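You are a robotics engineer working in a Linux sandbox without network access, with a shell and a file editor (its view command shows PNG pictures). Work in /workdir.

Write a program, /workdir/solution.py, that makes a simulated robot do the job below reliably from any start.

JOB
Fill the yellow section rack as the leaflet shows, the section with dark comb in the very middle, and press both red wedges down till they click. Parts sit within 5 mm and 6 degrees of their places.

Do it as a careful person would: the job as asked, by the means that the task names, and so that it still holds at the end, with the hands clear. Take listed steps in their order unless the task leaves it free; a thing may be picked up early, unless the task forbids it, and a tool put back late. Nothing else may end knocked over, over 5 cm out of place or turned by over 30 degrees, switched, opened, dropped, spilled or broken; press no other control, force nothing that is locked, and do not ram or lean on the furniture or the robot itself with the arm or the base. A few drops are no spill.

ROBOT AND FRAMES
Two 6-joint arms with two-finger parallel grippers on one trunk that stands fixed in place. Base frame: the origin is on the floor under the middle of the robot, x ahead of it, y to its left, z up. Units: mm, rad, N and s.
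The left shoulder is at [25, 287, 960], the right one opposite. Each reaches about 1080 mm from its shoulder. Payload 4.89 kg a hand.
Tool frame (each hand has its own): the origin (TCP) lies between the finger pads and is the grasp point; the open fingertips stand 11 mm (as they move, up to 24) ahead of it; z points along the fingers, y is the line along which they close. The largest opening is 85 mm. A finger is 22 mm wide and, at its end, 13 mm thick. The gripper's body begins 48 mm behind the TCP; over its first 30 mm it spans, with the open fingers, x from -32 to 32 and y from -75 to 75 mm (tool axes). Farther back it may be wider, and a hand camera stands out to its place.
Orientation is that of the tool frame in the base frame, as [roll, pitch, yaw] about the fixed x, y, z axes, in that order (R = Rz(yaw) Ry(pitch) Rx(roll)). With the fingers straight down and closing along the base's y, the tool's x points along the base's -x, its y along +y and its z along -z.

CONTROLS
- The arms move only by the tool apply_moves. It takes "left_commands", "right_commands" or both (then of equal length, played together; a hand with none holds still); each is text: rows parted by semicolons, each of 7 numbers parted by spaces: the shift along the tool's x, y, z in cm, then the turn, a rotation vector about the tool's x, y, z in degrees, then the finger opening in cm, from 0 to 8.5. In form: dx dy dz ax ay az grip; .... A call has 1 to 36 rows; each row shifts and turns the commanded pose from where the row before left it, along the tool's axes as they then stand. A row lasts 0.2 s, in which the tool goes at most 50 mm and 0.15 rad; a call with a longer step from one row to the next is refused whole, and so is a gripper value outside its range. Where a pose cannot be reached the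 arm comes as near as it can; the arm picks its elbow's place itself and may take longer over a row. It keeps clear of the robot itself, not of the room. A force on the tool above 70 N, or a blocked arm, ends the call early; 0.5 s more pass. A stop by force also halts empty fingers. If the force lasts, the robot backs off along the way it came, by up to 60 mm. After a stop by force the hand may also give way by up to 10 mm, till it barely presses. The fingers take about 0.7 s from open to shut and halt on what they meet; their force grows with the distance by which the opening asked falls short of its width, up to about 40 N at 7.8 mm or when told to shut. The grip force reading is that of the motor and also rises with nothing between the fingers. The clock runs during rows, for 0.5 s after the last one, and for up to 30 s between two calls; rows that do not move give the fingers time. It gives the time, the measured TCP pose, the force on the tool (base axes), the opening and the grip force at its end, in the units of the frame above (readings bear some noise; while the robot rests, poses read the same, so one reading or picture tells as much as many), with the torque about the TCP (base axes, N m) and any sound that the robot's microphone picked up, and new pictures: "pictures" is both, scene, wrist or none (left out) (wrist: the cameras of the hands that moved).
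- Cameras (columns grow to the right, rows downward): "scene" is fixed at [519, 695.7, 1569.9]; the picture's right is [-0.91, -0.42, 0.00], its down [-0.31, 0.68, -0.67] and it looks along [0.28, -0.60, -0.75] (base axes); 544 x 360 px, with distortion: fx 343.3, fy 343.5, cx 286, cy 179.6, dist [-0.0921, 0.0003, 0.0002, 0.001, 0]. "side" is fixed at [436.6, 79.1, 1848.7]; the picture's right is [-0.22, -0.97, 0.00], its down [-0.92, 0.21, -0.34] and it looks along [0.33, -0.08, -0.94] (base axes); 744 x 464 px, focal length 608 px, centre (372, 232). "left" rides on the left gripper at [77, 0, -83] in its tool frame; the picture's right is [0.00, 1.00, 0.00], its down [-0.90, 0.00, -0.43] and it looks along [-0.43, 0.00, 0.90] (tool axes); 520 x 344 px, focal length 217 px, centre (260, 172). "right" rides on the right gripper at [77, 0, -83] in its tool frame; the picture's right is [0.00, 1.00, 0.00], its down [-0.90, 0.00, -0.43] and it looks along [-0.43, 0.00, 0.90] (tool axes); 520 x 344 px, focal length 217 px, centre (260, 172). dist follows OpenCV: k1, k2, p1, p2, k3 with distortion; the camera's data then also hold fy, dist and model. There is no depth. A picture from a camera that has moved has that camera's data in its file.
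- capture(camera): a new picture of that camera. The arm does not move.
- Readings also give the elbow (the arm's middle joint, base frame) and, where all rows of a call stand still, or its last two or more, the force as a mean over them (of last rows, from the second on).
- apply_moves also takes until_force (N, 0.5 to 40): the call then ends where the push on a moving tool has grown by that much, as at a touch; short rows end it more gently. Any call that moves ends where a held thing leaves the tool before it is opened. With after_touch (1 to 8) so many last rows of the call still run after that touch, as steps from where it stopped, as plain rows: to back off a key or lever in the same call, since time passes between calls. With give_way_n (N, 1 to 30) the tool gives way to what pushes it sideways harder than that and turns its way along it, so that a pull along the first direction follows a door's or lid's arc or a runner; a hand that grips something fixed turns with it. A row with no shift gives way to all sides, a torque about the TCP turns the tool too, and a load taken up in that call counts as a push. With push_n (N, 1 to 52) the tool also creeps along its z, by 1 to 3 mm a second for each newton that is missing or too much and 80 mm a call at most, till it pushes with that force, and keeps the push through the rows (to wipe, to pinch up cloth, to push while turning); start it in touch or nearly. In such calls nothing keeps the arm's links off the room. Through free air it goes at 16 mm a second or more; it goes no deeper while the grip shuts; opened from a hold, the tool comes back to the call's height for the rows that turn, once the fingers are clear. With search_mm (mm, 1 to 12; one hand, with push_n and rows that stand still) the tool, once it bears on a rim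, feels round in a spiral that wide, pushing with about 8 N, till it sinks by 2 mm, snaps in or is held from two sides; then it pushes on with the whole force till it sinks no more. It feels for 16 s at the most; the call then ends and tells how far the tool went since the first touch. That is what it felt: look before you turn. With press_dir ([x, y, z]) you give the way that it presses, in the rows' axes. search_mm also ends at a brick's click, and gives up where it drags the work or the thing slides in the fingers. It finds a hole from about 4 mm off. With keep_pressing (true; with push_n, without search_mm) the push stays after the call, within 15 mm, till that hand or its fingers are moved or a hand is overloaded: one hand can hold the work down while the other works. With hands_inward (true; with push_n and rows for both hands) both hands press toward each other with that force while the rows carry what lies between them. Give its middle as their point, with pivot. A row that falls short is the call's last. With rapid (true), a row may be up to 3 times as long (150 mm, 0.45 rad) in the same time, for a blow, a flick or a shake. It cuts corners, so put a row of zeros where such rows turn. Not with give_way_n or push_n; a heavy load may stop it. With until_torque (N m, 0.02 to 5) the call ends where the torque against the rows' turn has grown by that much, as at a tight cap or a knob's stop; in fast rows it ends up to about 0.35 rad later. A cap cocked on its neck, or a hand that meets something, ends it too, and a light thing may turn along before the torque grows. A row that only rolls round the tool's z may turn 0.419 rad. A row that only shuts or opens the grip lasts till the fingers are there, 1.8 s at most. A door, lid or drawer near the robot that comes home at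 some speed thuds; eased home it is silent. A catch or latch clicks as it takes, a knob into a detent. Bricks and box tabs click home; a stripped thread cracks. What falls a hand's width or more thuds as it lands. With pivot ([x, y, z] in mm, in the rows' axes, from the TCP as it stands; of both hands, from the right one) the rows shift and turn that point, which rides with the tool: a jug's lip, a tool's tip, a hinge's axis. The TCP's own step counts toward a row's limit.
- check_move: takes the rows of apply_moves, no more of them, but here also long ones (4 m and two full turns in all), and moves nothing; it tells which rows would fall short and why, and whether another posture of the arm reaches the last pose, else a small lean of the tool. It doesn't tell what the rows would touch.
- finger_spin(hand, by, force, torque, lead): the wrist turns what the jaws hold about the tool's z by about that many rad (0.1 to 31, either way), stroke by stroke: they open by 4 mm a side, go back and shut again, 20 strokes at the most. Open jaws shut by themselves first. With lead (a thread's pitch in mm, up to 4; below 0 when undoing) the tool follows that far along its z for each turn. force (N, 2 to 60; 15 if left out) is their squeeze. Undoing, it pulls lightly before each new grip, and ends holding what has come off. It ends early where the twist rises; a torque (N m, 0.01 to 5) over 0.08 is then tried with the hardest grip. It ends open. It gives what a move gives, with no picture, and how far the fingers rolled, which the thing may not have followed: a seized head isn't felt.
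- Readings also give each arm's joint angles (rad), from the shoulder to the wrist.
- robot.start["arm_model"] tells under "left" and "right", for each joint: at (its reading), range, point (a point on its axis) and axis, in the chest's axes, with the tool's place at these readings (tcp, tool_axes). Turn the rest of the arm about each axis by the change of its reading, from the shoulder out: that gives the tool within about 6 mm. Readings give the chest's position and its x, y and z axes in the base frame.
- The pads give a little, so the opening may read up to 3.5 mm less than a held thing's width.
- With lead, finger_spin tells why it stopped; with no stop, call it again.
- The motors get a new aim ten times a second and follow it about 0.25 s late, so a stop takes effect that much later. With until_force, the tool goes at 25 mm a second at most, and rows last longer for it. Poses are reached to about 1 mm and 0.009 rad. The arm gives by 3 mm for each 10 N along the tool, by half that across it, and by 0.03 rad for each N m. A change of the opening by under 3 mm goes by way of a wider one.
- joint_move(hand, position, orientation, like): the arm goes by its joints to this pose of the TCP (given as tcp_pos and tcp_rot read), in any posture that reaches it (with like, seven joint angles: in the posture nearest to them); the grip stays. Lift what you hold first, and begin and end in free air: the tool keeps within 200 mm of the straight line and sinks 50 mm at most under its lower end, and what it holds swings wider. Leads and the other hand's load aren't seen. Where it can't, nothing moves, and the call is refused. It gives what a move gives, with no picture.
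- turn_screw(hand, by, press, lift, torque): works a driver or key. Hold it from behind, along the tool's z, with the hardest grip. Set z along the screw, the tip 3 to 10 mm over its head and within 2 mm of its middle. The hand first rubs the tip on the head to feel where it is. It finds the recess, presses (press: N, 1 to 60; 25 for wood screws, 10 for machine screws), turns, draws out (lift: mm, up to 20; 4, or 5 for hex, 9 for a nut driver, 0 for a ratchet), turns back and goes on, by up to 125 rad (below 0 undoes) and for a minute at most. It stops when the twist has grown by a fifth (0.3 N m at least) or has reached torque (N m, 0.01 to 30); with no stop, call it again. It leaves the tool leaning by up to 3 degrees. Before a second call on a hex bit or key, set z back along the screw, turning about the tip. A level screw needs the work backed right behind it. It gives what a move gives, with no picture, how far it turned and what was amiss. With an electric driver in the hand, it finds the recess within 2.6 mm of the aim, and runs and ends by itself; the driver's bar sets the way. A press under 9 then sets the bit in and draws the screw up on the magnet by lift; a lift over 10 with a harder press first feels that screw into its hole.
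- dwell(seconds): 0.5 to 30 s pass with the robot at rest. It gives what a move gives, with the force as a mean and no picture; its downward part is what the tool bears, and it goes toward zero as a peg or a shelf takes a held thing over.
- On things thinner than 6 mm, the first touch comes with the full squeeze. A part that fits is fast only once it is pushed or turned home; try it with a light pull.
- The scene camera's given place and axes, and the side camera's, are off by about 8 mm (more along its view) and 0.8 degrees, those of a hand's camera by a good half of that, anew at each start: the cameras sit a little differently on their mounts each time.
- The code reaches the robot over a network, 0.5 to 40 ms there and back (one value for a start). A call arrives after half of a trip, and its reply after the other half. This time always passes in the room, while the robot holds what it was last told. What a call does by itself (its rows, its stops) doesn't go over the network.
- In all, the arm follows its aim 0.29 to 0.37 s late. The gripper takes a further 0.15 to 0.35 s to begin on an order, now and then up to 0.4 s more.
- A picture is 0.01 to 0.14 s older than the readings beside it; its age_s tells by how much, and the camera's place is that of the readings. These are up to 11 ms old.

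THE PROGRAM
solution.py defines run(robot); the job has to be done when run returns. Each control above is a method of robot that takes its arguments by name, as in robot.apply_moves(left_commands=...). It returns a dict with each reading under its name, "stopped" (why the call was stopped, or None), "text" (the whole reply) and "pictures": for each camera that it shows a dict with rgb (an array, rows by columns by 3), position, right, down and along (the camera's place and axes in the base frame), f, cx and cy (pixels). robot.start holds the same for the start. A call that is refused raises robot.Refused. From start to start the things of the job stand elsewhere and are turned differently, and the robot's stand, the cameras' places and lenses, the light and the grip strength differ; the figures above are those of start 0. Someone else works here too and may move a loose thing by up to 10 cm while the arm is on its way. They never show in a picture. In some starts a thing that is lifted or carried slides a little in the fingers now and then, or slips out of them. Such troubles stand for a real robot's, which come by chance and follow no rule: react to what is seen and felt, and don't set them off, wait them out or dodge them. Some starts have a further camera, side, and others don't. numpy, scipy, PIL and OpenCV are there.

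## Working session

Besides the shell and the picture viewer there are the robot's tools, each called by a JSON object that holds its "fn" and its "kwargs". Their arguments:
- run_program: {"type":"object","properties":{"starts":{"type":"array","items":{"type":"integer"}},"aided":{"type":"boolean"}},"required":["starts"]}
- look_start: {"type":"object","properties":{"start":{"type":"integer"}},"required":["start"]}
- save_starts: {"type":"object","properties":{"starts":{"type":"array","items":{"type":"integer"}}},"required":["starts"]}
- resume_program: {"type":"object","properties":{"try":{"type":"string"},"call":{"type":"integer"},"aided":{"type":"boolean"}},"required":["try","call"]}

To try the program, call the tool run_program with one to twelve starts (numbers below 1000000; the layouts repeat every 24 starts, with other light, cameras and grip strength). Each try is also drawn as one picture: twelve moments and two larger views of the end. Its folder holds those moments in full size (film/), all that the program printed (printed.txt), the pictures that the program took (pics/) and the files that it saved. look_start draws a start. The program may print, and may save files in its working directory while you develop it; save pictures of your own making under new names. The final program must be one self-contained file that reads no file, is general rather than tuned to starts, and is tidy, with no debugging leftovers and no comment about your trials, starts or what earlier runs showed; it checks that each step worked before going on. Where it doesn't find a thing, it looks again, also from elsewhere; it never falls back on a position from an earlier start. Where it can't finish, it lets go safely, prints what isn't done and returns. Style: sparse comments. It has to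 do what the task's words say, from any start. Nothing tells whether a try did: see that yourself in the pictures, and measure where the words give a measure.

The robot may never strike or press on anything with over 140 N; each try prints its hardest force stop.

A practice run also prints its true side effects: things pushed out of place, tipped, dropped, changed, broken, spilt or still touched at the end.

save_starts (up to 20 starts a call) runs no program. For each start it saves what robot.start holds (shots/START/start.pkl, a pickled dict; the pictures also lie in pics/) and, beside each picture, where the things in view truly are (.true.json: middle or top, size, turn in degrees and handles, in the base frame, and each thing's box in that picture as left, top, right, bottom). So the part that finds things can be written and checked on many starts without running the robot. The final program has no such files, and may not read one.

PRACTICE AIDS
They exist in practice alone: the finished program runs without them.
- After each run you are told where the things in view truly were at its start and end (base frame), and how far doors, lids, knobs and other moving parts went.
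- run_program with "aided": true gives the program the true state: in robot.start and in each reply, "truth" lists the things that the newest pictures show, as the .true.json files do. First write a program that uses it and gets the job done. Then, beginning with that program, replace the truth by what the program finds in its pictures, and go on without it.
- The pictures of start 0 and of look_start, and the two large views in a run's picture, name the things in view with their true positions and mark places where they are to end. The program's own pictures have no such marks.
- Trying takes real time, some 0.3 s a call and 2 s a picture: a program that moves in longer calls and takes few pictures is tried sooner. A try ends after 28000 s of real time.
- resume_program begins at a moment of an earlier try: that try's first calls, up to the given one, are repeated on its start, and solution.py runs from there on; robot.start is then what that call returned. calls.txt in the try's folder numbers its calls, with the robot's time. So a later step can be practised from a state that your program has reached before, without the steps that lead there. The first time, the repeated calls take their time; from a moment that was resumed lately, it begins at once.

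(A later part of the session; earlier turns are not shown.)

{"fn": "run_program", "kwargs": {"starts": [3,4,6,8,9,10]}}

```text
start 3: the program ran to its end; ended at 915 s after 343 calls; force stops 0; side effects: rack section1 on the floor; rack section3 on the floor; picture: runs/025_start3/film.png
truly, at the start (base frame, mm): section rack middle [721.0, 8.0, 789.0], turned -89.0 degrees; new section middle [659.0, 282.0, 794.0], turned -96.0 degrees; new section middle [750.0, 278.0, 794.0], turned -88.0 degrees; new section middle [845.0, 329.0, 794.0], turned -94.0 degrees; new section middle [964.0, 288.0, 794.0], turned -125.0 degrees; bait section middle [665.0, -388.0, 794.0], turned -70.0 degrees; new section middle [661.0, -241.0, 794.0], turned -81.0 degrees; new section middle [764.0, -279.0, 794.0], turned -91.0 degrees; new section middle [840.0, -273.0, 794.0], turned -95.0 degrees; new section middle [926.0, -259.0, 794.0], turned -71.0 degrees; slotted separator middle [924.0, 39.0, 790.0], turned -101.0 degrees; slotted separator middle [958.0, 33.0, 790.0], turned -101.0 degrees; follower board middle [887.0, 46.0, 791.0], turned -101.0 degrees; wedge middle [688.0, 466.0, 794.0], turned -118.0 degrees; wedge middle [737.0, 440.0, 794.0], turned -118.0 degrees; wedge block middle [712.0, 453.0, 765.0], turned -118.0 degrees
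truly, at the end (base frame, mm): section rack middle [721.0, 8.0, 789.0], turned -89.0 degrees; new section middle [273.0, 605.0, 23.0], turned -136.0 degrees; new section middle [785.0, 119.0, 802.0], turned -89.0 degrees; new section middle [478.0, 271.0, 23.0], turned -114.0 degrees; new section middle [660.0, 280.0, 794.0], turned 90.0 degrees; bait section middle [665.0, -388.0, 794.0], turned -70.0 degrees; new section middle [661.0, -241.0, 794.0], turned -81.0 degrees; new section middle [765.0, -279.0, 794.0], turned -91.0 degrees; new section middle [840.0, -273.0, 794.0], turned -95.0 degrees; new section middle [926.0, -259.0, 794.0], turned -71.0 degrees; slotted separator middle [924.0, 39.0, 790.0], turned -101.0 degrees; slotted separator middle [958.0, 33.0, 790.0], turned -101.0 degrees; follower board middle [887.0, 46.0, 791.0], turned -101.0 degrees; wedge middle [688.0, 466.0, 794.0], turned -118.0 degrees; wedge middle [737.0, 440.0, 794.0], turned -118.0 degrees; wedge block middle [712.0, 453.0, 765.0], turned -118.0 degrees

start 4: the program crashed; ended at 206 s after 90 calls; force stops 1, the hardest at 75 N; side effects: rack section3 is still touched; picture: runs/025_start4/film.png
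truly, at the start (base frame, mm): section rack middle [731.0, 14.0, 789.0], turned -86.0 degrees; new section middle [661.0, 288.0, 794.0], turned -90.0 degrees; new section middle [755.0, 314.0, 794.0], turned -98.0 degrees; new section middle [837.0, 276.0, 794.0], turned -83.0 degrees; new section middle [965.0, 308.0, 794.0], turned -72.0 degrees; bait section middle [727.0, -382.0, 794.0], turned -53.0 degrees; new section middle [671.0, -252.0, 794.0], turned -89.0 degrees; new section middle [745.0, -248.0, 794.0], turned -92.0 degrees; new section middle [846.0, -294.0, 794.0], turned -85.0 degrees; new section middle [921.0, -204.0, 794.0], turned -85.0 degrees; slotted separator middle [927.0, 35.0, 790.0], turned -89.0 degrees; slotted separator middle [962.0, 36.0, 790.0], turned -89.0 degrees; follower board middle [890.0, 34.0, 791.0], turned -89.0 degrees; wedge middle [655.0, 441.0, 794.0], turned -94.0 degrees; wedge middle [711.0, 437.0, 794.0], turned -94.0 degrees; wedge block middle [683.0, 439.0, 765.0], turned -94.0 degrees
truly, at the end (base frame, mm): section rack middle [731.0, 14.0, 789.0], turned -86.0 degrees; new section middle [665.0, 288.0, 796.0], turned -90.0 degrees; new section middle [755.0, 314.0, 794.0], turned -98.0 degrees; new section middle [675.0, 268.0, 904.0], turned 90.0 degrees; new section middle [1034.0, 355.0, 763.0], turned -65.0 degrees; bait section middle [727.0, -382.0, 794.0], turned -53.0 degrees; new section middle [671.0, -252.0, 794.0], turned -89.0 degrees; new section middle [745.0, -248.0, 794.0], turned -92.0 degrees; new section middle [846.0, -294.0, 794.0], turned -85.0 degrees; new section middle [921.0, -204.0, 794.0], turned -85.0 degrees; slotted separator middle [927.0, 35.0, 790.0], turned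 -89.0 degrees; slotted separator middle [962.0, 36.0, 790.0], turned -89.0 degrees; follower board middle [890.0, 34.0, 791.0], turned -89.0 degrees; wedge middle [655.0, 441.0, 794.0], turned -94.0 degrees; wedge middle [711.0, 437.0, 794.0], turned -94.0 degrees; wedge block middle [683.0, 439.0, 765.0], turned -94.0 degrees
 -0.3, 0.2] M=[0.03, 0.04, -0.01] w=17.5 g=0.0  ]
   [83 l t=187.3 n=2  p=[858.1, 276.5, 797.6] r=[1.14, -1.65, 97.36] F=[-0.1, 0.2, 0.1] M=[-0.02, 0.02, 0.0] w=3.2 g=21.9  ]
   [84 l t=188.1 n=1  p=[858.1, 276.5, 797.6] r=[1.14, -1.65, 97.36] F=[-0.8, 0.5, -1.1] M=[0.04, 0.0, -0.01] w=3.2 g=21.5  ]
   [85 l t=189.9 n=6  p=[858.4, 276.8, 818.6] r=[1.14, -1.65, 97.36] F=[0.5, 0.5, -0.5] M=[-0.03, -0.01, -0.02] w=3.2 g=21.0  ]
   [86 l t=192.4 n=9  p=[857.6, 276.3, 967.9] r=[1.09, -1.7, 97.36] F=[0.8, 0.1, -0.1] M=[-0.01, 0.0, 0.03] w=3.2 g=20.8  ]
   [87 l t=198.6 n=28  p=[651.0, 268.0, 1005.7] r=[0.07, -0.25, -89.99] F=[0.9, -0.4, 0.0] M=[0.01, 0.0, 0.0] w=3.2 g=21.2  ]
   [88 l t=203.8 n=21  p=[648.3, 267.8, 959.3] r=[63.85, -63.69, -72.72] F=[0.4, -1.2, 4.7] M=[-0.04, -0.25, 0.04] w=3.2 g=21.3 stopped in row 20 (left hand): the force on the tool passed its limit at 75 N (the readings are from ]
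TROUBLE the left hand did not get to its place (stopped in row 20 (left hand): the force on the tool passed its limit at 75 N (the readings are from after the stop); the commanded pose is now the measured one)
   [89 l t=205.1 n=3  p=[648.8, 267.9, 960.3] r=[63.38, -63.17, -72.86] F=[0.3, -0.1, 1.9] M=[-0.02, -0.09, 0.01] w=3.2 g=21.3  ]
   [90 l t=206.1 n=2  p=[648.8, 267.9, 960.3] r=[63.38, -63.17, -72.86] F=[-0.6, -0.4, 1.8] M=[0.0, -0.12, -0.01] w=3.2 g=20.9  ]
Traceback (most recent call last):
  File "solution.py", line 1628, in run
    _run(robot)
    ~~~~^^^^^^^
  File "solution.py", line 1565, in run
    job.work()
    ~~~~~~~~^^
  File "solution.py", line 1520, in work
    self.recover()
    ~~~~~~~~~~~~^^
  File "solution.py", line 1619, in recover
    _recover(self)
    ~~~~~~~~^^^^^^
  File "solution.py", line 1490, in recover
    (self.lift if slot else self.put_back)(hand)
    ~~~~~~~~~~~~~~~~~~~~~~~~~~~~~~~~~~~~~~^^^^^^
  File "solution.py", line 1544, in put_back
    self.ferry(hand, shifted(home, (RACK.top + SECTION_TOP + 14 - TABLE) * UP))
    ~~~~~~~~~~^^^^^^^^^^^^^^^^^^^^^^^^^^^^^^^^^^^^^^^^^^^^^^^^^^^^^^^^^^^^^^^^^
  File "solution.py", line 1212, in ferry
    high = RACK.top + SECTION_TOP + CLEARANCE[shape] + shape.size[2]
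                                    ~~~~~~~~~^^^^^^^
KeyError: <<run_path>.Shape object at 0x7f7fbb94a030>

start 6: the program ran to its end; ended at 472 s after 263 calls; force stops 0; side effects: none; picture: runs/025_start6/film.png
truly, at the start (base frame, mm): section rack middle [732.0, 8.0, 789.0], turned -94.0 degrees; new section middle [664.0, 278.0, 794.0], turned -86.0 degrees; new section middle [740.0, 270.0, 794.0], turned -101.0 degrees; new section middle [833.0, 312.0, 794.0], turned -96.0 degrees; new section middle [945.0, 261.0, 794.0], turned -115.0 degrees; bait section middle [716.0, -421.0, 794.0], turned -106.0 degrees; new section middle [646.0, -291.0, 794.0], turned -90.0 degrees; new section middle [732.0, -279.0, 794.0], turned -88.0 degrees; new section middle [839.0, -257.0, 794.0], turned -90.0 degrees; new section middle [940.0, -262.0, 794.0], turned -88.0 degrees; slotted separator middle [929.0, -6.0, 790.0], turned -87.0 degrees; slotted separator middle [964.0, -4.0, 790.0], turned -87.0 degrees; follower board middle [892.0, -8.0, 791.0], turned -87.0 degrees; wedge middle [705.0, 438.0, 794.0], turned -82.0 degrees; wedge middle [761.0, 446.0, 794.0], turned -82.0 degrees; wedge block middle [733.0, 442.0, 765.0], turned -82.0 degrees
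truly, at the end (base frame, mm): section rack middle [732.0, 8.0, 789.0], turned -94.0 degrees; new section middle [664.0, 278.0, 794.0], turned -86.0 degrees; new section middle [796.0, 2.0, 802.0], turned -94.0 degrees; new section middle [804.0, 111.0, 802.0], turned -94.0 degrees; new section middle [945.0, 261.0, 794.0], turned -115.0 degrees; bait section middle [709.0, -462.0, 794.0], turned -101.0 degrees; new section middle [646.0, -291.0, 794.0], turned -90.0 degrees; new section middle [737.0, -102.0, 802.0], turned -94.0 degrees; new section middle [788.0, -106.0, 802.0], turned -94.0 degrees; new section middle [940.0, -262.0, 794.0], turned -88.0 degrees; slotted separator middle [770.0, 5.0, 793.0], turned -94.0 degrees; slotted separator middle [965.0, -4.0, 790.0], turned -87.0 degrees; follower board middle [890.0, -7.0, 791.0], turned -87.0 degrees; wedge middle [705.0, 438.0, 794.0], turned -82.0 degrees; wedge middle [761.0, 446.0, 794.0], turned -82.0 degrees; wedge block middle [733.0, 442.0, 765.0], turned -82.0 degrees

start 8: the program crashed; ended at 666 s after 324 calls; force stops 0; side effects: rack bait is still touched; picture: runs/025_start8/film.png
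truly, at the start (base frame, mm): section rack middle [722.0, 18.0, 789.0], turned -87.0 degrees; new section middle [650.0, 327.0, 794.0], turned -94.0 degrees; new section middle [739.0, 322.0, 794.0], turned -106.0 degrees; new section middle [835.0, 308.0, 794.0], turned -101.0 degrees; new section middle [922.0, 338.0, 794.0], turned -86.0 degrees; bait section middle [804.0, -381.0, 794.0], turned -113.0 degrees; new section middle [675.0, -270.0, 794.0], turned -84.0 degrees; new section middle [745.0, -250.0, 794.0], turned -89.0 degrees; new section middle [811.0, -241.0, 794.0], turned -88.0 degrees; new section middle [928.0, -209.0, 794.0], turned -114.0 degrees; slotted separator middle [940.0, 41.0, 790.0], turned -77.0 degrees; slotted separator middle [974.0, 49.0, 790.0], turned -77.0 degrees; follower board middle [903.0, 33.0, 791.0], turned -77.0 degrees; wedge middle [703.0, 449.0, 794.0], turned -88.0 degrees; wedge middle [759.0, 451.0, 794.0], turned -88.0 degrees
truly, at the end (base frame, mm): section rack middle [720.0, 19.0, 789.0], turned -87.0 degrees; new section middle [619.0, 326.0, 794.0], turned -108.0 degrees; new section middle [786.0, 23.0, 802.0], turned 93.0 degrees; new section middle [780.0, 131.0, 802.0], turned -87.0 degrees; new section middle [922.0, 338.0, 794.0], turned -86.0 degrees; bait section middle [695.0, 170.0, 951.0], turned 57.0 degrees; new section middle [675.0, -270.0, 794.0], turned -84.0 degrees; new section middle [737.0, -89.0, 802.0], turned -87.0 degrees; new section middle [792.0, -86.0, 802.0], turned -87.0 degrees; new section middle [928.0, -209.0, 794.0], turned -114.0 degrees; slotted separator middle [759.0, 21.0, 793.0], turned -87.0 degrees; slotted separator middle [974.0, 49.0, 790.0],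 turned -77.0 degrees; follower board middle [901.0, 32.0, 791.0], turned -77.0 degrees; wedge middle [703.0, 449.0, 794.0], turned -88.0 degrees; wedge middle [759.0, 451.0, 794.0], turned -88.0 degrees; board rest middle [937.0, 40.0, 753.0], turned -77.0 degrees
-0.1, 0.0, -0.7] M=[-0.02, -0.03, 0.02] w=18.4 g=0.1  ]
   [316 r t=650.1 n=18 3 p=[784.8, -298.6, 802.5] r=[-0.01, 0.16, -71.31] F=[0.0, -0.2, 0.3] M=[0.0, -0.02, 0.0] w=18.4 g=0.4 stopped in row 18 (right hand): the force on the tool changed by as much as was asked; the commanded ]
   [317 r t=651.1 n=1  p=[784.9, -298.6, 803.8] r=[-0.11, 0.23, -71.31] F=[0.4, -0.4, -0.6] M=[0.01, 0.03, -0.03] w=18.4 g=0.1  ]
   [318 r t=652.8 n=2  p=[784.9, -298.6, 803.8] r=[-0.11, 0.23, -71.31] F=[0.4, 0.2, -0.8] M=[-0.01, -0.02, -0.03] w=3.0 g=39.1  ]
   [319 r t=653.8 n=1  p=[784.9, -298.6, 803.8] r=[-0.11, 0.23, -71.31] F=[-0.1, -0.3, -0.7] M=[0.0, -0.05, 0.02] w=3.0 g=38.9  ]
   [320 r t=655.7 n=6  p=[784.3, -298.4, 822.5] r=[-0.04, 0.33, -71.31] F=[0.1, -0.6, 0.0] M=[-0.03, 0.05, -0.03] w=3.0 g=38.9  ]
   [321 r t=658.2 n=9  p=[784.7, -298.7, 968.5] r=[-0.04, 0.33, -71.31] F=[0.3, 0.2, -1.1] M=[0.0, -0.03, -0.01] w=3.0 g=39.6  ]
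   [322 r t=662.8 n=27  p=[739.9, 140.0, 995.8] r=[-0.09, -0.66, 57.5] F=[0.1, 0.0, -0.3] M=[-0.03, -0.05, 0.01] w=3.0 g=38.6  ]
TROUBLE the right hand did not get to its place (fell short)
   [323 r t=664.1 n=3  p=[740.1, 139.6, 995.5] r=[-0.09, -0.66, 57.38] F=[0.2, 0.3, 0.7] M=[-0.01, 0.0, 0.02] w=3.0 g=38.7  ]
   [324 r t=665.7 n=4  p=[734.5, 143.4, 1000.7] r=[-5.08, -3.13, 57.44] F=[0.1, -0.5, -1.2] M=[0.01, -0.01, 0.0] w=3.0 g=38.6  ]
Traceback (most recent call last):
  File "solution.py", line 1628, in run
    _run(robot)
    ~~~~^^^^^^^
  File "solution.py", line 1565, in run
    job.work()
    ~~~~~~~~^^
  File "solution.py", line 1520, in work
    self.recover()
    ~~~~~~~~~~~~^^
  File "solution.py", line 1619, in recover
    _recover(self)
    ~~~~~~~~^^^^^^
  File "solution.py", line 1490, in recover
    (self.lift if slot else self.put_back)(hand)
    ~~~~~~~~~~~~~~~~~~~~~~~~~~~~~~~~~~~~~~^^^^^^
  File "solution.py", line 1544, in put_back
    self.ferry(hand, shifted(home, (RACK.top + SECTION_TOP + 14 - TABLE) * UP))
    ~~~~~~~~~~^^^^^^^^^^^^^^^^^^^^^^^^^^^^^^^^^^^^^^^^^^^^^^^^^^^^^^^^^^^^^^^^^
  File "solution.py", line 1212, in ferry
    high = RACK.top + SECTION_TOP + CLEARANCE[shape] + shape.size[2]
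                                    ~~~~~~~~~^^^^^^^
KeyError: <<run_path>.Shape object at 0x7fad0f75a030>

start 9: the program crashed; ended at 218 s after 93 calls; force stops 0; side effects: rack section3 is still touched; picture: runs/025_start9/film.png
truly, at the start (base frame, mm): section rack middle [729.0, 6.0, 789.0], turned -89.0 degrees; new section middle [642.0, 304.0, 794.0], turned -97.0 degrees; new section middle [736.0, 271.0, 794.0], turned -116.0 degrees; new section middle [839.0, 293.0, 794.0], turned -96.0 degrees; new section middle [955.0, 296.0, 794.0], turned -63.0 degrees; bait section middle [780.0, -435.0, 794.0], turned -53.0 degrees; new section middle [659.0, -297.0, 794.0], turned -82.0 degrees; new section middle [740.0, -256.0, 794.0], turned -92.0 degrees; new section middle [811.0, -256.0, 794.0], turned -88.0 degrees; new section middle [903.0, -290.0, 794.0], turned -103.0 degrees; slotted separator middle [948.0, 16.0, 790.0], turned -93.0 degrees; slotted separator middle [983.0, 14.0, 790.0], turned -93.0 degrees; follower board middle [910.0, 18.0, 791.0], turned -93.0 degrees; wedge middle [801.0, 441.0, 794.0], turned -118.0 degrees; wedge middle [850.0, 414.0, 794.0], turned -118.0 degrees; wedge block middle [826.0, 427.0, 765.0], turned -118.0 degrees
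truly, at the end (base frame, mm): section rack middle [729.0, 6.0, 789.0], turned -89.0 degrees; new section middle [642.0, 304.0, 794.0], turned -97.0 degrees; new section middle [736.0, 271.0, 794.0], turned -116.0 degrees; new section middle [610.0, -247.0, 967.0], turned -82.0 degrees; new section middle [984.0, 313.0, 763.0], turned -93.0 degrees; bait section middle [780.0, -435.0, 794.0], turned -53.0 degrees; new section middle [659.0, -297.0, 794.0], turned -82.0 degrees; new section middle [740.0, -256.0, 794.0], turned -92.0 degrees; new section middle [811.0, -256.0, 794.0], turned -88.0 degrees; new section middle [903.0, -290.0, 794.0], turned -103.0 degrees; slotted separator middle [948.0, 16.0, 790.0], turned -93.0 degrees; slotted separator middle [983.0, 14.0, 790.0], turned -93.0 degrees; follower board middle [910.0, 18.0, 791.0], turned -93.0 degrees; wedge middle [801.0, 441.0, 794.0], turned -118.0 degrees; wedge middle [851.0, 415.0, 795.0], turned -118.0 degrees
0.01, -0.04, -0.01] w=85.2 g=0.0  ]
   [84 picture 33 left]
pinch left <fallen section [891.2, 304.6, 788.6][-1.1, -2.25, 126.52] sup=0.95/653> [0.0, 0.0, 0.6][0.41, -0.23, -0.01]
   [85 l t=198.9 n=7  p=[843.1, 334.1, 817.8] r=[0.68, -2.35, 36.47] F=[-0.6, 0.6, 0.0] M=[0.01, 0.01, 0.0] w=18.3 g=0.0  ]
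   [86 l t=203.2 n=18 3 p=[843.8, 334.5, 800.3] r=[0.68, -2.35, 36.47] F=[0.2, 0.6, 1.2] M=[-0.03, 0.01, 0.0] w=18.3 g=0.0  ]
   [87 l t=204.9 n=2  p=[843.8, 334.5, 800.2] r=[0.68, -2.35, 36.47] F=[0.6, 0.4, -0.1] M=[0.03, -0.02, 0.01] w=3.2 g=25.3  ]
   [88 l t=205.8 n=1  p=[843.8, 334.5, 800.2] r=[0.68, -2.35, 36.47] F=[-1.1, -0.3, 0.4] M=[0.0, -0.04, -0.02] w=3.2 g=25.5  ]
   [89 l t=207.7 n=6  p=[844.2, 335.1, 820.0] r=[0.68, -2.35, 36.47] F=[0.0, -0.2, 0.7] M=[0.01, 0.0, 0.0] w=3.2 g=25.1  ]
   [90 l t=210.2 n=9  p=[844.9, 335.2, 968.9] r=[0.68, -2.35, 36.47] F=[0.8, 0.0, -0.3] M=[0.0, 0.01, -0.02] w=3.2 g=25.4  ]
   [91 l t=215.7 n=26  p=[660.0, -219.8, 1003.2] r=[-0.21, -0.4, -82.31] F=[0.2, 0.1, -0.9] M=[-0.01, -0.05, 0.03] w=3.2 g=25.1  ]
TROUBLE the left hand did not get to its place (fell short)
   [92 l t=217.0 n=3  p=[660.3, -219.5, 1003.4] r=[-0.21, -0.4, -82.31] F=[-0.4, 0.1, -0.1] M=[0.01, 0.01, 0.0] w=3.2 g=25.5  ]
   [93 l t=218.3 n=3  p=[657.4, -220.6, 1006.1] r=[2.44, -2.3, -82.29] F=[0.4, -0.5, -0.4] M=[0.02, -0.02, -0.02] w=3.2 g=25.1  ]
Traceback (most recent call last):
  File "solution.py", line 1628, in run
    _run(robot)
    ~~~~^^^^^^^
  File "solution.py", line 1565, in run
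    job.work()
    ~~~~~~~~^^
  File "solution.py", line 1520, in work
    self.recover()
    ~~~~~~~~~~~~^^
  File "solution.py", line 1619, in recover
    _recover(self)
    ~~~~~~~~^^^^^^
  File "solution.py", line 1490, in recover
    (self.lift if slot else self.put_back)(hand)
    ~~~~~~~~~~~~~~~~~~~~~~~~~~~~~~~~~~~~~~^^^^^^
  File "solution.py", line 1544, in put_back
    self.ferry(hand, shifted(home, (RACK.top + SECTION_TOP + 14 - TABLE) * UP))
    ~~~~~~~~~~^^^^^^^^^^^^^^^^^^^^^^^^^^^^^^^^^^^^^^^^^^^^^^^^^^^^^^^^^^^^^^^^^
  File "solution.py", line 1212, in ferry
    high = RACK.top + SECTION_TOP + CLEARANCE[shape] + shape.size[2]
                                    ~~~~~~~~~^^^^^^^
KeyError: <<run_path>.Shape object at 0x7f1624542030>

start 10: the program ran to its end; ended at 295 s after 144 calls; force stops 0; side effects: none; picture: runs/025_start10/film.png
truly, at the start (base frame, mm): section rack middle [726.0, 34.0, 789.0], turned -91.0 degrees; new section middle [644.0, 299.0, 794.0], turned -86.0 degrees; new section middle [737.0, 297.0, 794.0], turned -103.0 degrees; new section middle [842.0, 334.0, 794.0], turned -85.0 degrees; new section middle [962.0, 292.0, 794.0], turned -108.0 degrees; bait section middle [760.0, -426.0, 794.0], turned -122.0 degrees; new section middle [652.0, -255.0, 794.0], turned -80.0 degrees; new section middle [754.0, -265.0, 794.0], turned -96.0 degrees; new section middle [841.0, -266.0, 794.0], turned -94.0 degrees; new section middle [931.0, -272.0, 794.0], turned -84.0 degrees; slotted separator middle [918.0, 21.0, 790.0], turned -101.0 degrees; slotted separator middle [953.0, 14.0, 790.0], turned -101.0 degrees; follower board middle [882.0, 28.0, 791.0], turned -101.0 degrees; wedge middle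 [714.0, 475.0, 794.0], turned -102.0 degrees; wedge middle [768.0, 462.0, 794.0], turned -102.0 degrees; wedge block middle [741.0, 468.0, 765.0], turned -102.0 degrees
truly, at the end (base frame, mm): section rack middle [726.0, 34.0, 789.0], turned -91.0 degrees; new section middle [644.0, 299.0, 794.0], turned -86.0 degrees; new section middle [751.0, 348.0, 794.0], turned -104.0 degrees; new section middle [793.0, 141.0, 802.0], turned -91.0 degrees; new section middle [962.0, 292.0, 794.0], turned -108.0 degrees; bait section middle [760.0, -426.0, 794.0], turned -122.0 degrees; new section middle [652.0, -255.0, 794.0], turned -80.0 degrees; new section middle [754.0, -265.0, 794.0], turned -96.0 degrees; new section middle [841.0, -266.0, 794.0], turned -94.0 degrees; new section middle [931.0, -272.0, 794.0], turned -84.0 degrees; slotted separator middle [918.0, 21.0, 790.0], turned -101.0 degrees; slotted separator middle [953.0, 14.0, 790.0], turned -101.0 degrees; follower board middle [882.0, 28.0, 791.0], turned -101.0 degrees; wedge middle [714.0, 475.0, 794.0], turned -102.0 degrees; wedge middle [768.0, 462.0, 794.0], turned -102.0 degrees; wedge block middle [741.0, 468.0, 765.0], turned -102.0 degrees
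```

```bash
cd /workdir; cat dev/ev.py; for s in 3 4 6 8 9 10; do echo "== $s"; grep -E "^(UP|TROUBLE|stand up|pinch|Stopped|Not done|RETRY|fallen|on top|The )" runs/025_start$s/printed.txt | cut -c1-220; done
```

```text
import re,glob,sys
for f in sorted(glob.glob(f'/workdir/runs/{sys.argv[1]}_*/printed.txt')):
    what=None;out=[];t=0;L=open(f).read().split('\n')
    for i,l in enumerate(L):
        m=re.search(r' t=([\d.]+)',l)
        if m: t=m.group(1)
        m=re.match(r'grasp (\w+) <(\w+)',l)
        if m: what=m.group(2)+'/'+m.group(1)[0]+' p'+l.split()[-1]
        if l.startswith('  fits') and not L[i+1].startswith(('seated','UNSEEN','  fits','slide')):
            v=re.findall(r'\[([-\d., ]+)\]\[([-\d., ]+)\]\s*$',l)
            a=[float(x) for x in v[0][0].split(',')]; r=[float(x) for x in v[0][1].split(',')]
            if abs(a[1])>3 or abs(a[2])>1.8 or abs(r[0])>1.0: out.append(f'   {i} t={t} HOLD {what} {a} {r}')
        if l.startswith('slide'):
            c=eval(l[6:])
            if max(abs(c[0][2]),abs(c[1][2]))>2.1: out.append(f'   {i} t={t} {l} {L[i-1][:60]}')
        if re.search('TROUBLE|UNSEEN|RETRY|Stopped|Not done|The rack is|Traceback|STEP.*(press|shove|take_out|None|insert)|^UP',l): out.append(f'   {i} t={t} '+l.strip()[:140])
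    print(f.split('/')[-2]); print('\n'.join(out[:int(sys.argv[2]) if len(sys.argv)>2 else 30]))
== 3
UP plan [1, 2, 8, 9, 12, 13] [12] 12
UP forced drop section 5 13
TROUBLE the section left the fingers
fallen <fallen section [909.3, 322.5, 787.8][-2.85, -1.21, 46.69] sup=0.86/1014>
stand up 3271 <fallen section [909.3, 322.5, 787.8][-2.85, -1.21, 46.69] sup=0.86/1014> [52.5, 0.0, 12.2][127.28, 127.28, 0.0] [750.6, 297.9, 848.0][0.0, 0.0, 0.0]
pinch left <fallen section [909.1, 322.7, 788.4][-1.62, -0.65, 46.85] sup=0.95/659> [-0.0, 0.2, 0.6][1.31, 0.02, 0.15]
fallen <fallen section [789.8, 291.8, 787.6][0.27, -0.12, -2.89] sup=0.97/1001>
fallen <fallen section [1008.3, 264.1, 787.4][0.07, 0.14, -29.47] sup=0.87/1114>
fallen <fallen section [693.2, -8.9, 906.0][5.46, -0.8, 0.43] sup=0.26/791>
fallen <fallen section [815.1, 165.9, 902.2][2.04, -0.64, -9.37] sup=0.18/722>
fallen <fallen section [839.1, 167.1, 906.1][2.79, -0.71, -7.94] sup=0.22/722>
fallen <fallen section [819.2, 150.7, 886.3][-14.09, -9.2, 78.42] sup=0.16/705>
fallen <fallen section [853.2, 151.9, 883.4][-0.08, 1.95, 78.23] sup=0.21/663>
fallen <fallen section [687.4, -18.2, 882.8][-8.47, -9.73, 90.95] sup=0.24/1041>
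fallen <fallen section [826.9, 127.5, 870.2][-2.15, -11.7, -13.09] sup=0.16/857>
fallen <fallen section [1041.1, -111.4, 805.9][2.28, -7.78, 94.17] sup=0.33/630>
fallen <fallen section [1069.3, 152.5, 804.6][-11.63, -7.77, 77.84] sup=0.45/352>
stand up 59 <fallen section [789.8, 291.8, 787.6][0.27, -0.12, -2.89] sup=0.97/1001> [52.5, 0.0, 12.2][127.28, 127.28, 0.0] [658.9, 281.6, 848.0][0.0, 0.0, 0.0]
pinch left <fallen section [789.8, 291.9, 786.9][-0.1, -0.23, -2.91] sup=0.98/656> [0.0, 0.1, -0.7][-0.36, -0.13, -0.01]
fallen <fallen section [1008.3, 263.9, 787.2][-0.18, -0.07, -29.55] sup=0.89/1111>
fallen <fallen section [1069.1, 208.9, 815.3][-4.6, -5.41, 62.75] sup=0.38/515>
fallen <fallen section [915.8, 316.9, 788.0][-0.21, -1.63, -29.68] sup=0.25/1108>
fallen <fallen section [682.8, 153.3, 901.1][2.56, -3.72, 2.31] sup=0.22/1206>
fallen <fallen section [689.4, -120.9, 909.2][-12.78, -0.21, 1.21] sup=0.22/1158>
fallen <fallen section [852.6, 57.2, 865.9][8.4, -8.04, 82.7] sup=0.18/1345>
fallen <fallen section [813.8, 157.0, 904.0][-1.41, -15.26, -10.77] sup=0.19/980>
fallen <fallen section [916.2, 317.2, 791.1][-0.42, 1.86, -30.34] sup=0.25/1125>
fallen <fallen section [676.3, 134.7, 863.1][-16.27, -5.67, 2.43] sup=0.21/1337>
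stand up 3261 <fallen section [1008.3, 263.9, 787.2][-0.1, 0.25, 150.45] sup=0.89/1111> [52.5, 20.0, 12.2][127.28, 127.28, 0.0] [750.6, 297.9, 848.0][0.0, 0.0, 0.0]
pinch left <fallen section [1008.2, 264.4, 786.6][-0.04, -0.08, 150.41] sup=0.97/648> [0.3, -0.3, -0.6][-0.22, -0.1, -0.04]
fallen <fallen section [806.6, 320.2, 787.1][0.13, -0.54, 6.92] sup=0.98/822>
fallen <fallen section [681.5, -135.9, 903.9][8.82, -12.96, 89.71] sup=0.22/790>
fallen <fallen section [675.9, -130.8, 885.3][2.48, -3.11, 91.01] sup=0.22/969>
fallen <fallen section [1045.4, -134.5, 807.6][-17.38, 0.99, -7.34] sup=0.25/1045>
fallen <fallen section [671.8, 147.5, 900.4][-18.87, 0.18, 0.87] sup=0.27/901>
fallen <fallen section [760.3, -109.2, 903.2][0.5, 0.4, -4.02] sup=0.22/1127>
fallen <fallen section [1025.5, -70.7, 809.1][9.25, -10.97, 89.36] sup=0.23/820>
fallen <fallen section [684.0, -123.6, 869.6][-10.94, -1.85, 0.12] sup=0.20/1137>
stand up 59 <fallen section [806.6, 320.2, 787.1][0.13, -0.54, 6.92] sup=0.98/822> [52.5, 0.0, 12.2][127.28, 127.28, 0.0] [658.9, 281.6, 848.0][0.0, 0.0, 0.0]
pinch left <fallen section [806.6, 320.4, 787.0][-0.06, -0.17, 6.97] sup=0.97/651> [-0.1, 0.2, -0.1][-0.17, 0.38, 0.04]
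fallen <fallen section [814.0, 160.6, 900.2][-9.31, -6.62, 79.03] sup=0.16/706>
fallen <fallen section [837.1, 155.1, 906.2][-1.74, -0.11, -12.3] sup=0.20/586>
fallen <fallen section [796.0, -80.8, 904.5][-11.03, -2.13, -9.15] sup=0.19/982>
fallen <fallen section [854.7, 153.0, 878.2][1.95, -7.45, 83.78] sup=0.23/683>
fallen <fallen section [688.6, 37.3, 883.2][-11.43, -1.89, 2.45] sup=0.24/1167>
fallen <fallen section [821.4, 148.5, 885.5][-5.52, 6.74, 76.84] sup=0.15/758>
fallen <fallen section [829.3, 126.6, 866.1][-12.76, -3.46, -11.43] sup=0.16/748>
fallen <fallen section [1048.8, -112.5, 799.4][-7.07, -9.48, 86.89] sup=0.29/614>
fallen <fallen section [1050.9, -82.4, 788.0][7.68, 8.24, 83.84] sup=0.32/720>
fallen <fallen section [1082.9, 150.0, 788.9][-4.63, -24.05, -12.52] sup=0.41/493>
fallen <fallen section [1010.1, 123.3, 809.8][0.63, -2.95, -29.81] sup=0.34/366>
TROUBLE the section left the fingers
fallen <fallen section [689.5, -139.6, 909.2][7.15, 0.68, 0.98] sup=0.26/1002>
fallen <fallen section [812.1, 145.8, 899.1][-16.39, -14.47, 78.85] sup=0.17/938>
fallen <fallen section [684.1, 136.7, 896.2][-6.4, 10.83, -1.05] sup=0.23/1263>
fallen <fallen section [683.6, -126.6, 881.0][-7.42, -2.12, 1.38] sup=0.21/1409>
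fallen <fallen section [853.4, 66.8, 866.9][2.47, 1.05, 81.76] sup=0.21/1345>
fallen <fallen section [1011.9, -24.0, 808.5][3.72, 10.06, -8.3] sup=0.31/717>
fallen <fallen section [1050.6, -72.5, 790.3][6.57, 7.62, 87.25] sup=0.30/979>
fallen <fallen section [1066.9, 154.3, 804.3][1.76, -14.37, -2.45] sup=0.40/616>
fallen <fallen section [722.1, 469.6, 789.0][-0.39, 0.58, -27.74] sup=0.42/693>
fallen <fallen section [847.0, 110.5, 883.9][0.33, -0.33, 78.23] sup=0.19/1150>
fallen <fallen section [681.5, 142.2, 880.1][-5.58, -9.72, 1.76] sup=0.19/1371>
fallen <fallen section [678.3, -135.7, 904.3][-4.91, -9.61, -3.45] sup=0.22/815>
fallen <fallen section [836.1, 153.7, 903.9][-8.61, -4.52, 78.9] sup=0.17/815>
fallen <fallen section [654.2, -138.2, 902.1][-1.56, -3.29, 89.43] sup=0.28/753>
fallen <fallen section [675.5, -128.2, 881.3][18.03, -2.61, 1.42] sup=0.20/804>
fallen <fallen section [606.9, 526.9, 813.2][-5.71, 6.67, 0.92] sup=0.13/467>
fallen <fallen section [1046.0, -134.4, 806.9][-17.56, 1.28, -8.08] sup=0.27/1019>
fallen <fallen section [1024.3, -94.0, 809.8][-0.78, 10.35, -7.9] sup=0.24/910>
fallen <fallen section [705.6, -235.7, 779.7][2.61, 11.23, 10.91] sup=0.29/528>
fallen <fallen section [607.6, 519.7, 816.9][8.17, 5.96, -1.09] sup=0.15/450>
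fallen <fallen section [598.1, -242.9, 792.9][0.14, -19.54, 3.37] sup=0.19/648>
fallen <fallen section [724.2, -208.6, 850.4][-11.44, 5.91, 9.95] sup=0.19/952>
fallen <fallen section [843.8, 184.3, 902.3][-0.7, -0.68, -10.84] sup=0.19/800>
fallen <fallen section [798.6, -74.8, 902.4][-2.08, -10.45, -10.55] sup=0.22/959>
fallen <fallen section [691.6, -31.6, 904.1][15.12, -0.97, 2.04] sup=0.25/803>
fallen <fallen section [824.7, 175.7, 887.6][-0.63, -0.17, -10.86] sup=0.14/854>
fallen <fallen section [801.8, -73.9, 885.5][0.16, 12.08, -9.76] sup=0.19/1229>
fallen <fallen section [690.2, -16.6, 884.6][-7.76, 6.5, 92.38] sup=0.24/1006>
fallen <fallen section [1051.2, -80.5, 787.6][7.25, 8.18, 83.66] sup=0.31/670>
fallen <fallen section [830.5, 125.3, 868.5][3.23, 8.44, -13.18] sup=0.16/984>
fallen <fallen section [1083.4, 149.7, 788.2][-4.53, -23.86, -12.15] sup=0.37/515>
fallen <fallen section [1030.0, -101.9, 812.0][9.33, 6.03, 86.33] sup=0.34/626>
fallen <fallen section [1069.0, 92.4, 790.3][1.86, 3.68, -29.02] sup=0.29/464>
Stopped: UP lost.
Not done: section 2 of row 1 missing; section 3 of row 1 missing; separator after row 1 missing; section 1 of row 2 missing; section 2 of row 2 missing; section 3 of row 2 missing; separator after row 2 missing; section 
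== 4
UP plan [0, 2, 4, 5, 12, 13] [12] 12
UP forced drop section 0 10
TROUBLE the section left the fingers
fallen <fallen section [910.2, 283.4, 788.8][2.09, 0.11, 7.62] sup=0.93/1198>
stand up 13531 <fallen section [910.2, 283.4, 788.8][-0.17, 3.15, -172.36] sup=0.93/1198> [52.5, 0.0, 12.2][127.28, 127.28, 0.0] [660.5, 267.4, 848.0][0.0, 0.0, 0.0]
pinch left <fallen section [910.1, 283.6, 787.8][0.45, 2.72, -172.48] sup=0.97/690> [0.1, -0.1, -1.0][0.31, 0.39, -0.11]
TROUBLE the left hand did not get to its place (stopped in row 20 (left hand): the force on the tool passed its limit at 75 N (the readings are from after the stop); the commanded pose is now the measured one)
== 6
UP plan [5, 8, 9, 10, 12, 13] [12] 12
UP forced drop section 10 14
TROUBLE the right hand did not get to its place (fell short)
TROUBLE the held section cannot be made out
TROUBLE the held section cannot be made out
TROUBLE the held section cannot be made out
TROUBLE the held section cannot be made out
TROUBLE the held section cannot be made out
Stopped: the section 2 of row 2 could not be put in.
Not done: section 2 of row 2 missing; section 3 of row 2 missing; separator after row 2 missing; section 1 of row 3 missing; section 2 of row 3 missing; section 3 of row 3 missing; follower board after row 3 missing; lef
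== 8
UP plan [1, 5, 9, 10, 12, 13] [12] 12
UP forced drop section 7 14
TROUBLE the section left the fingers
fallen <fallen section [707.0, 285.5, 787.3][0.12, -0.09, 101.64] sup=0.90/987>
stand up 2319 <fallen section [707.0, 285.5, 787.3][0.12, -0.09, 101.64] sup=0.90/987> [52.5, 0.0, 12.2][127.28, 127.28, 0.0] [739.1, 302.3, 848.0][0.0, 0.0, 20.0]
pinch left <fallen section [707.0, 285.5, 786.6][-0.12, -0.07, 101.76] sup=0.96/607> [-0.1, -0.0, -0.7][-0.11, 0.18, 0.13]
UP forced drop section 10 18
TROUBLE the section left the fingers
fallen <fallen section [833.4, -281.8, 788.0][0.04, 0.34, 18.89] sup=0.87/1097>
stand up 2021 <fallen section [833.4, -281.8, 788.0][-0.48, 0.05, -161.11] sup=0.87/1097> [52.5, -0.0, 12.2][127.28, -127.28, -0.0] [739.1, 322.3, 848.0][0.0, 0.0, 20.0]
pinch right <fallen section [833.6, -281.7, 786.9][-0.23, -0.05, -161.17] sup=0.99/670> [-0.2, 0.1, -1.1][0.1, 0.16, -0.05]
TROUBLE the right hand did not get to its place (fell short)
== 9
UP plan [0, 1, 4, 8, 12, 13] [12] 12
UP forced drop section 5 11
TROUBLE the section left the fingers
fallen <fallen section [891.3, 304.6, 788.0][-1.58, -2.57, 126.52] sup=0.85/1036>
stand up 13487 <fallen section [891.3, 304.6, 788.0][-1.58, -2.57, 126.52] sup=0.85/1036> [52.5, 20.0, 12.2][127.28, 127.28, 0.0] [659.3, -275.6, 848.0][0.0, 0.0, 0.0]
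pinch left <fallen section [891.2, 304.6, 788.6][-1.1, -2.25, 126.52] sup=0.95/653> [0.0, 0.0, 0.6][0.41, -0.23, -0.01]
TROUBLE the left hand did not get to its place (fell short)
== 10
UP plan [1, 6, 8, 9, 12, 13] [12] 12
UP forced drop section 7 11
TROUBLE the left hand did not get to its place (fell short)
TROUBLE the held section cannot be made out
TROUBLE the held section cannot be made out
TROUBLE the held section cannot be made out
TROUBLE the held section cannot be made out
TROUBLE the held section cannot be made out
Stopped: the section 2 of row 1 could not be put in.
Not done: section 2 of row 1 missing; section 3 of row 1 missing; separator after row 1 missing; section 1 of row 2 missing; section 2 of row 2 missing; section 3 of row 2 missing; separator after row 2 missing; section 
```

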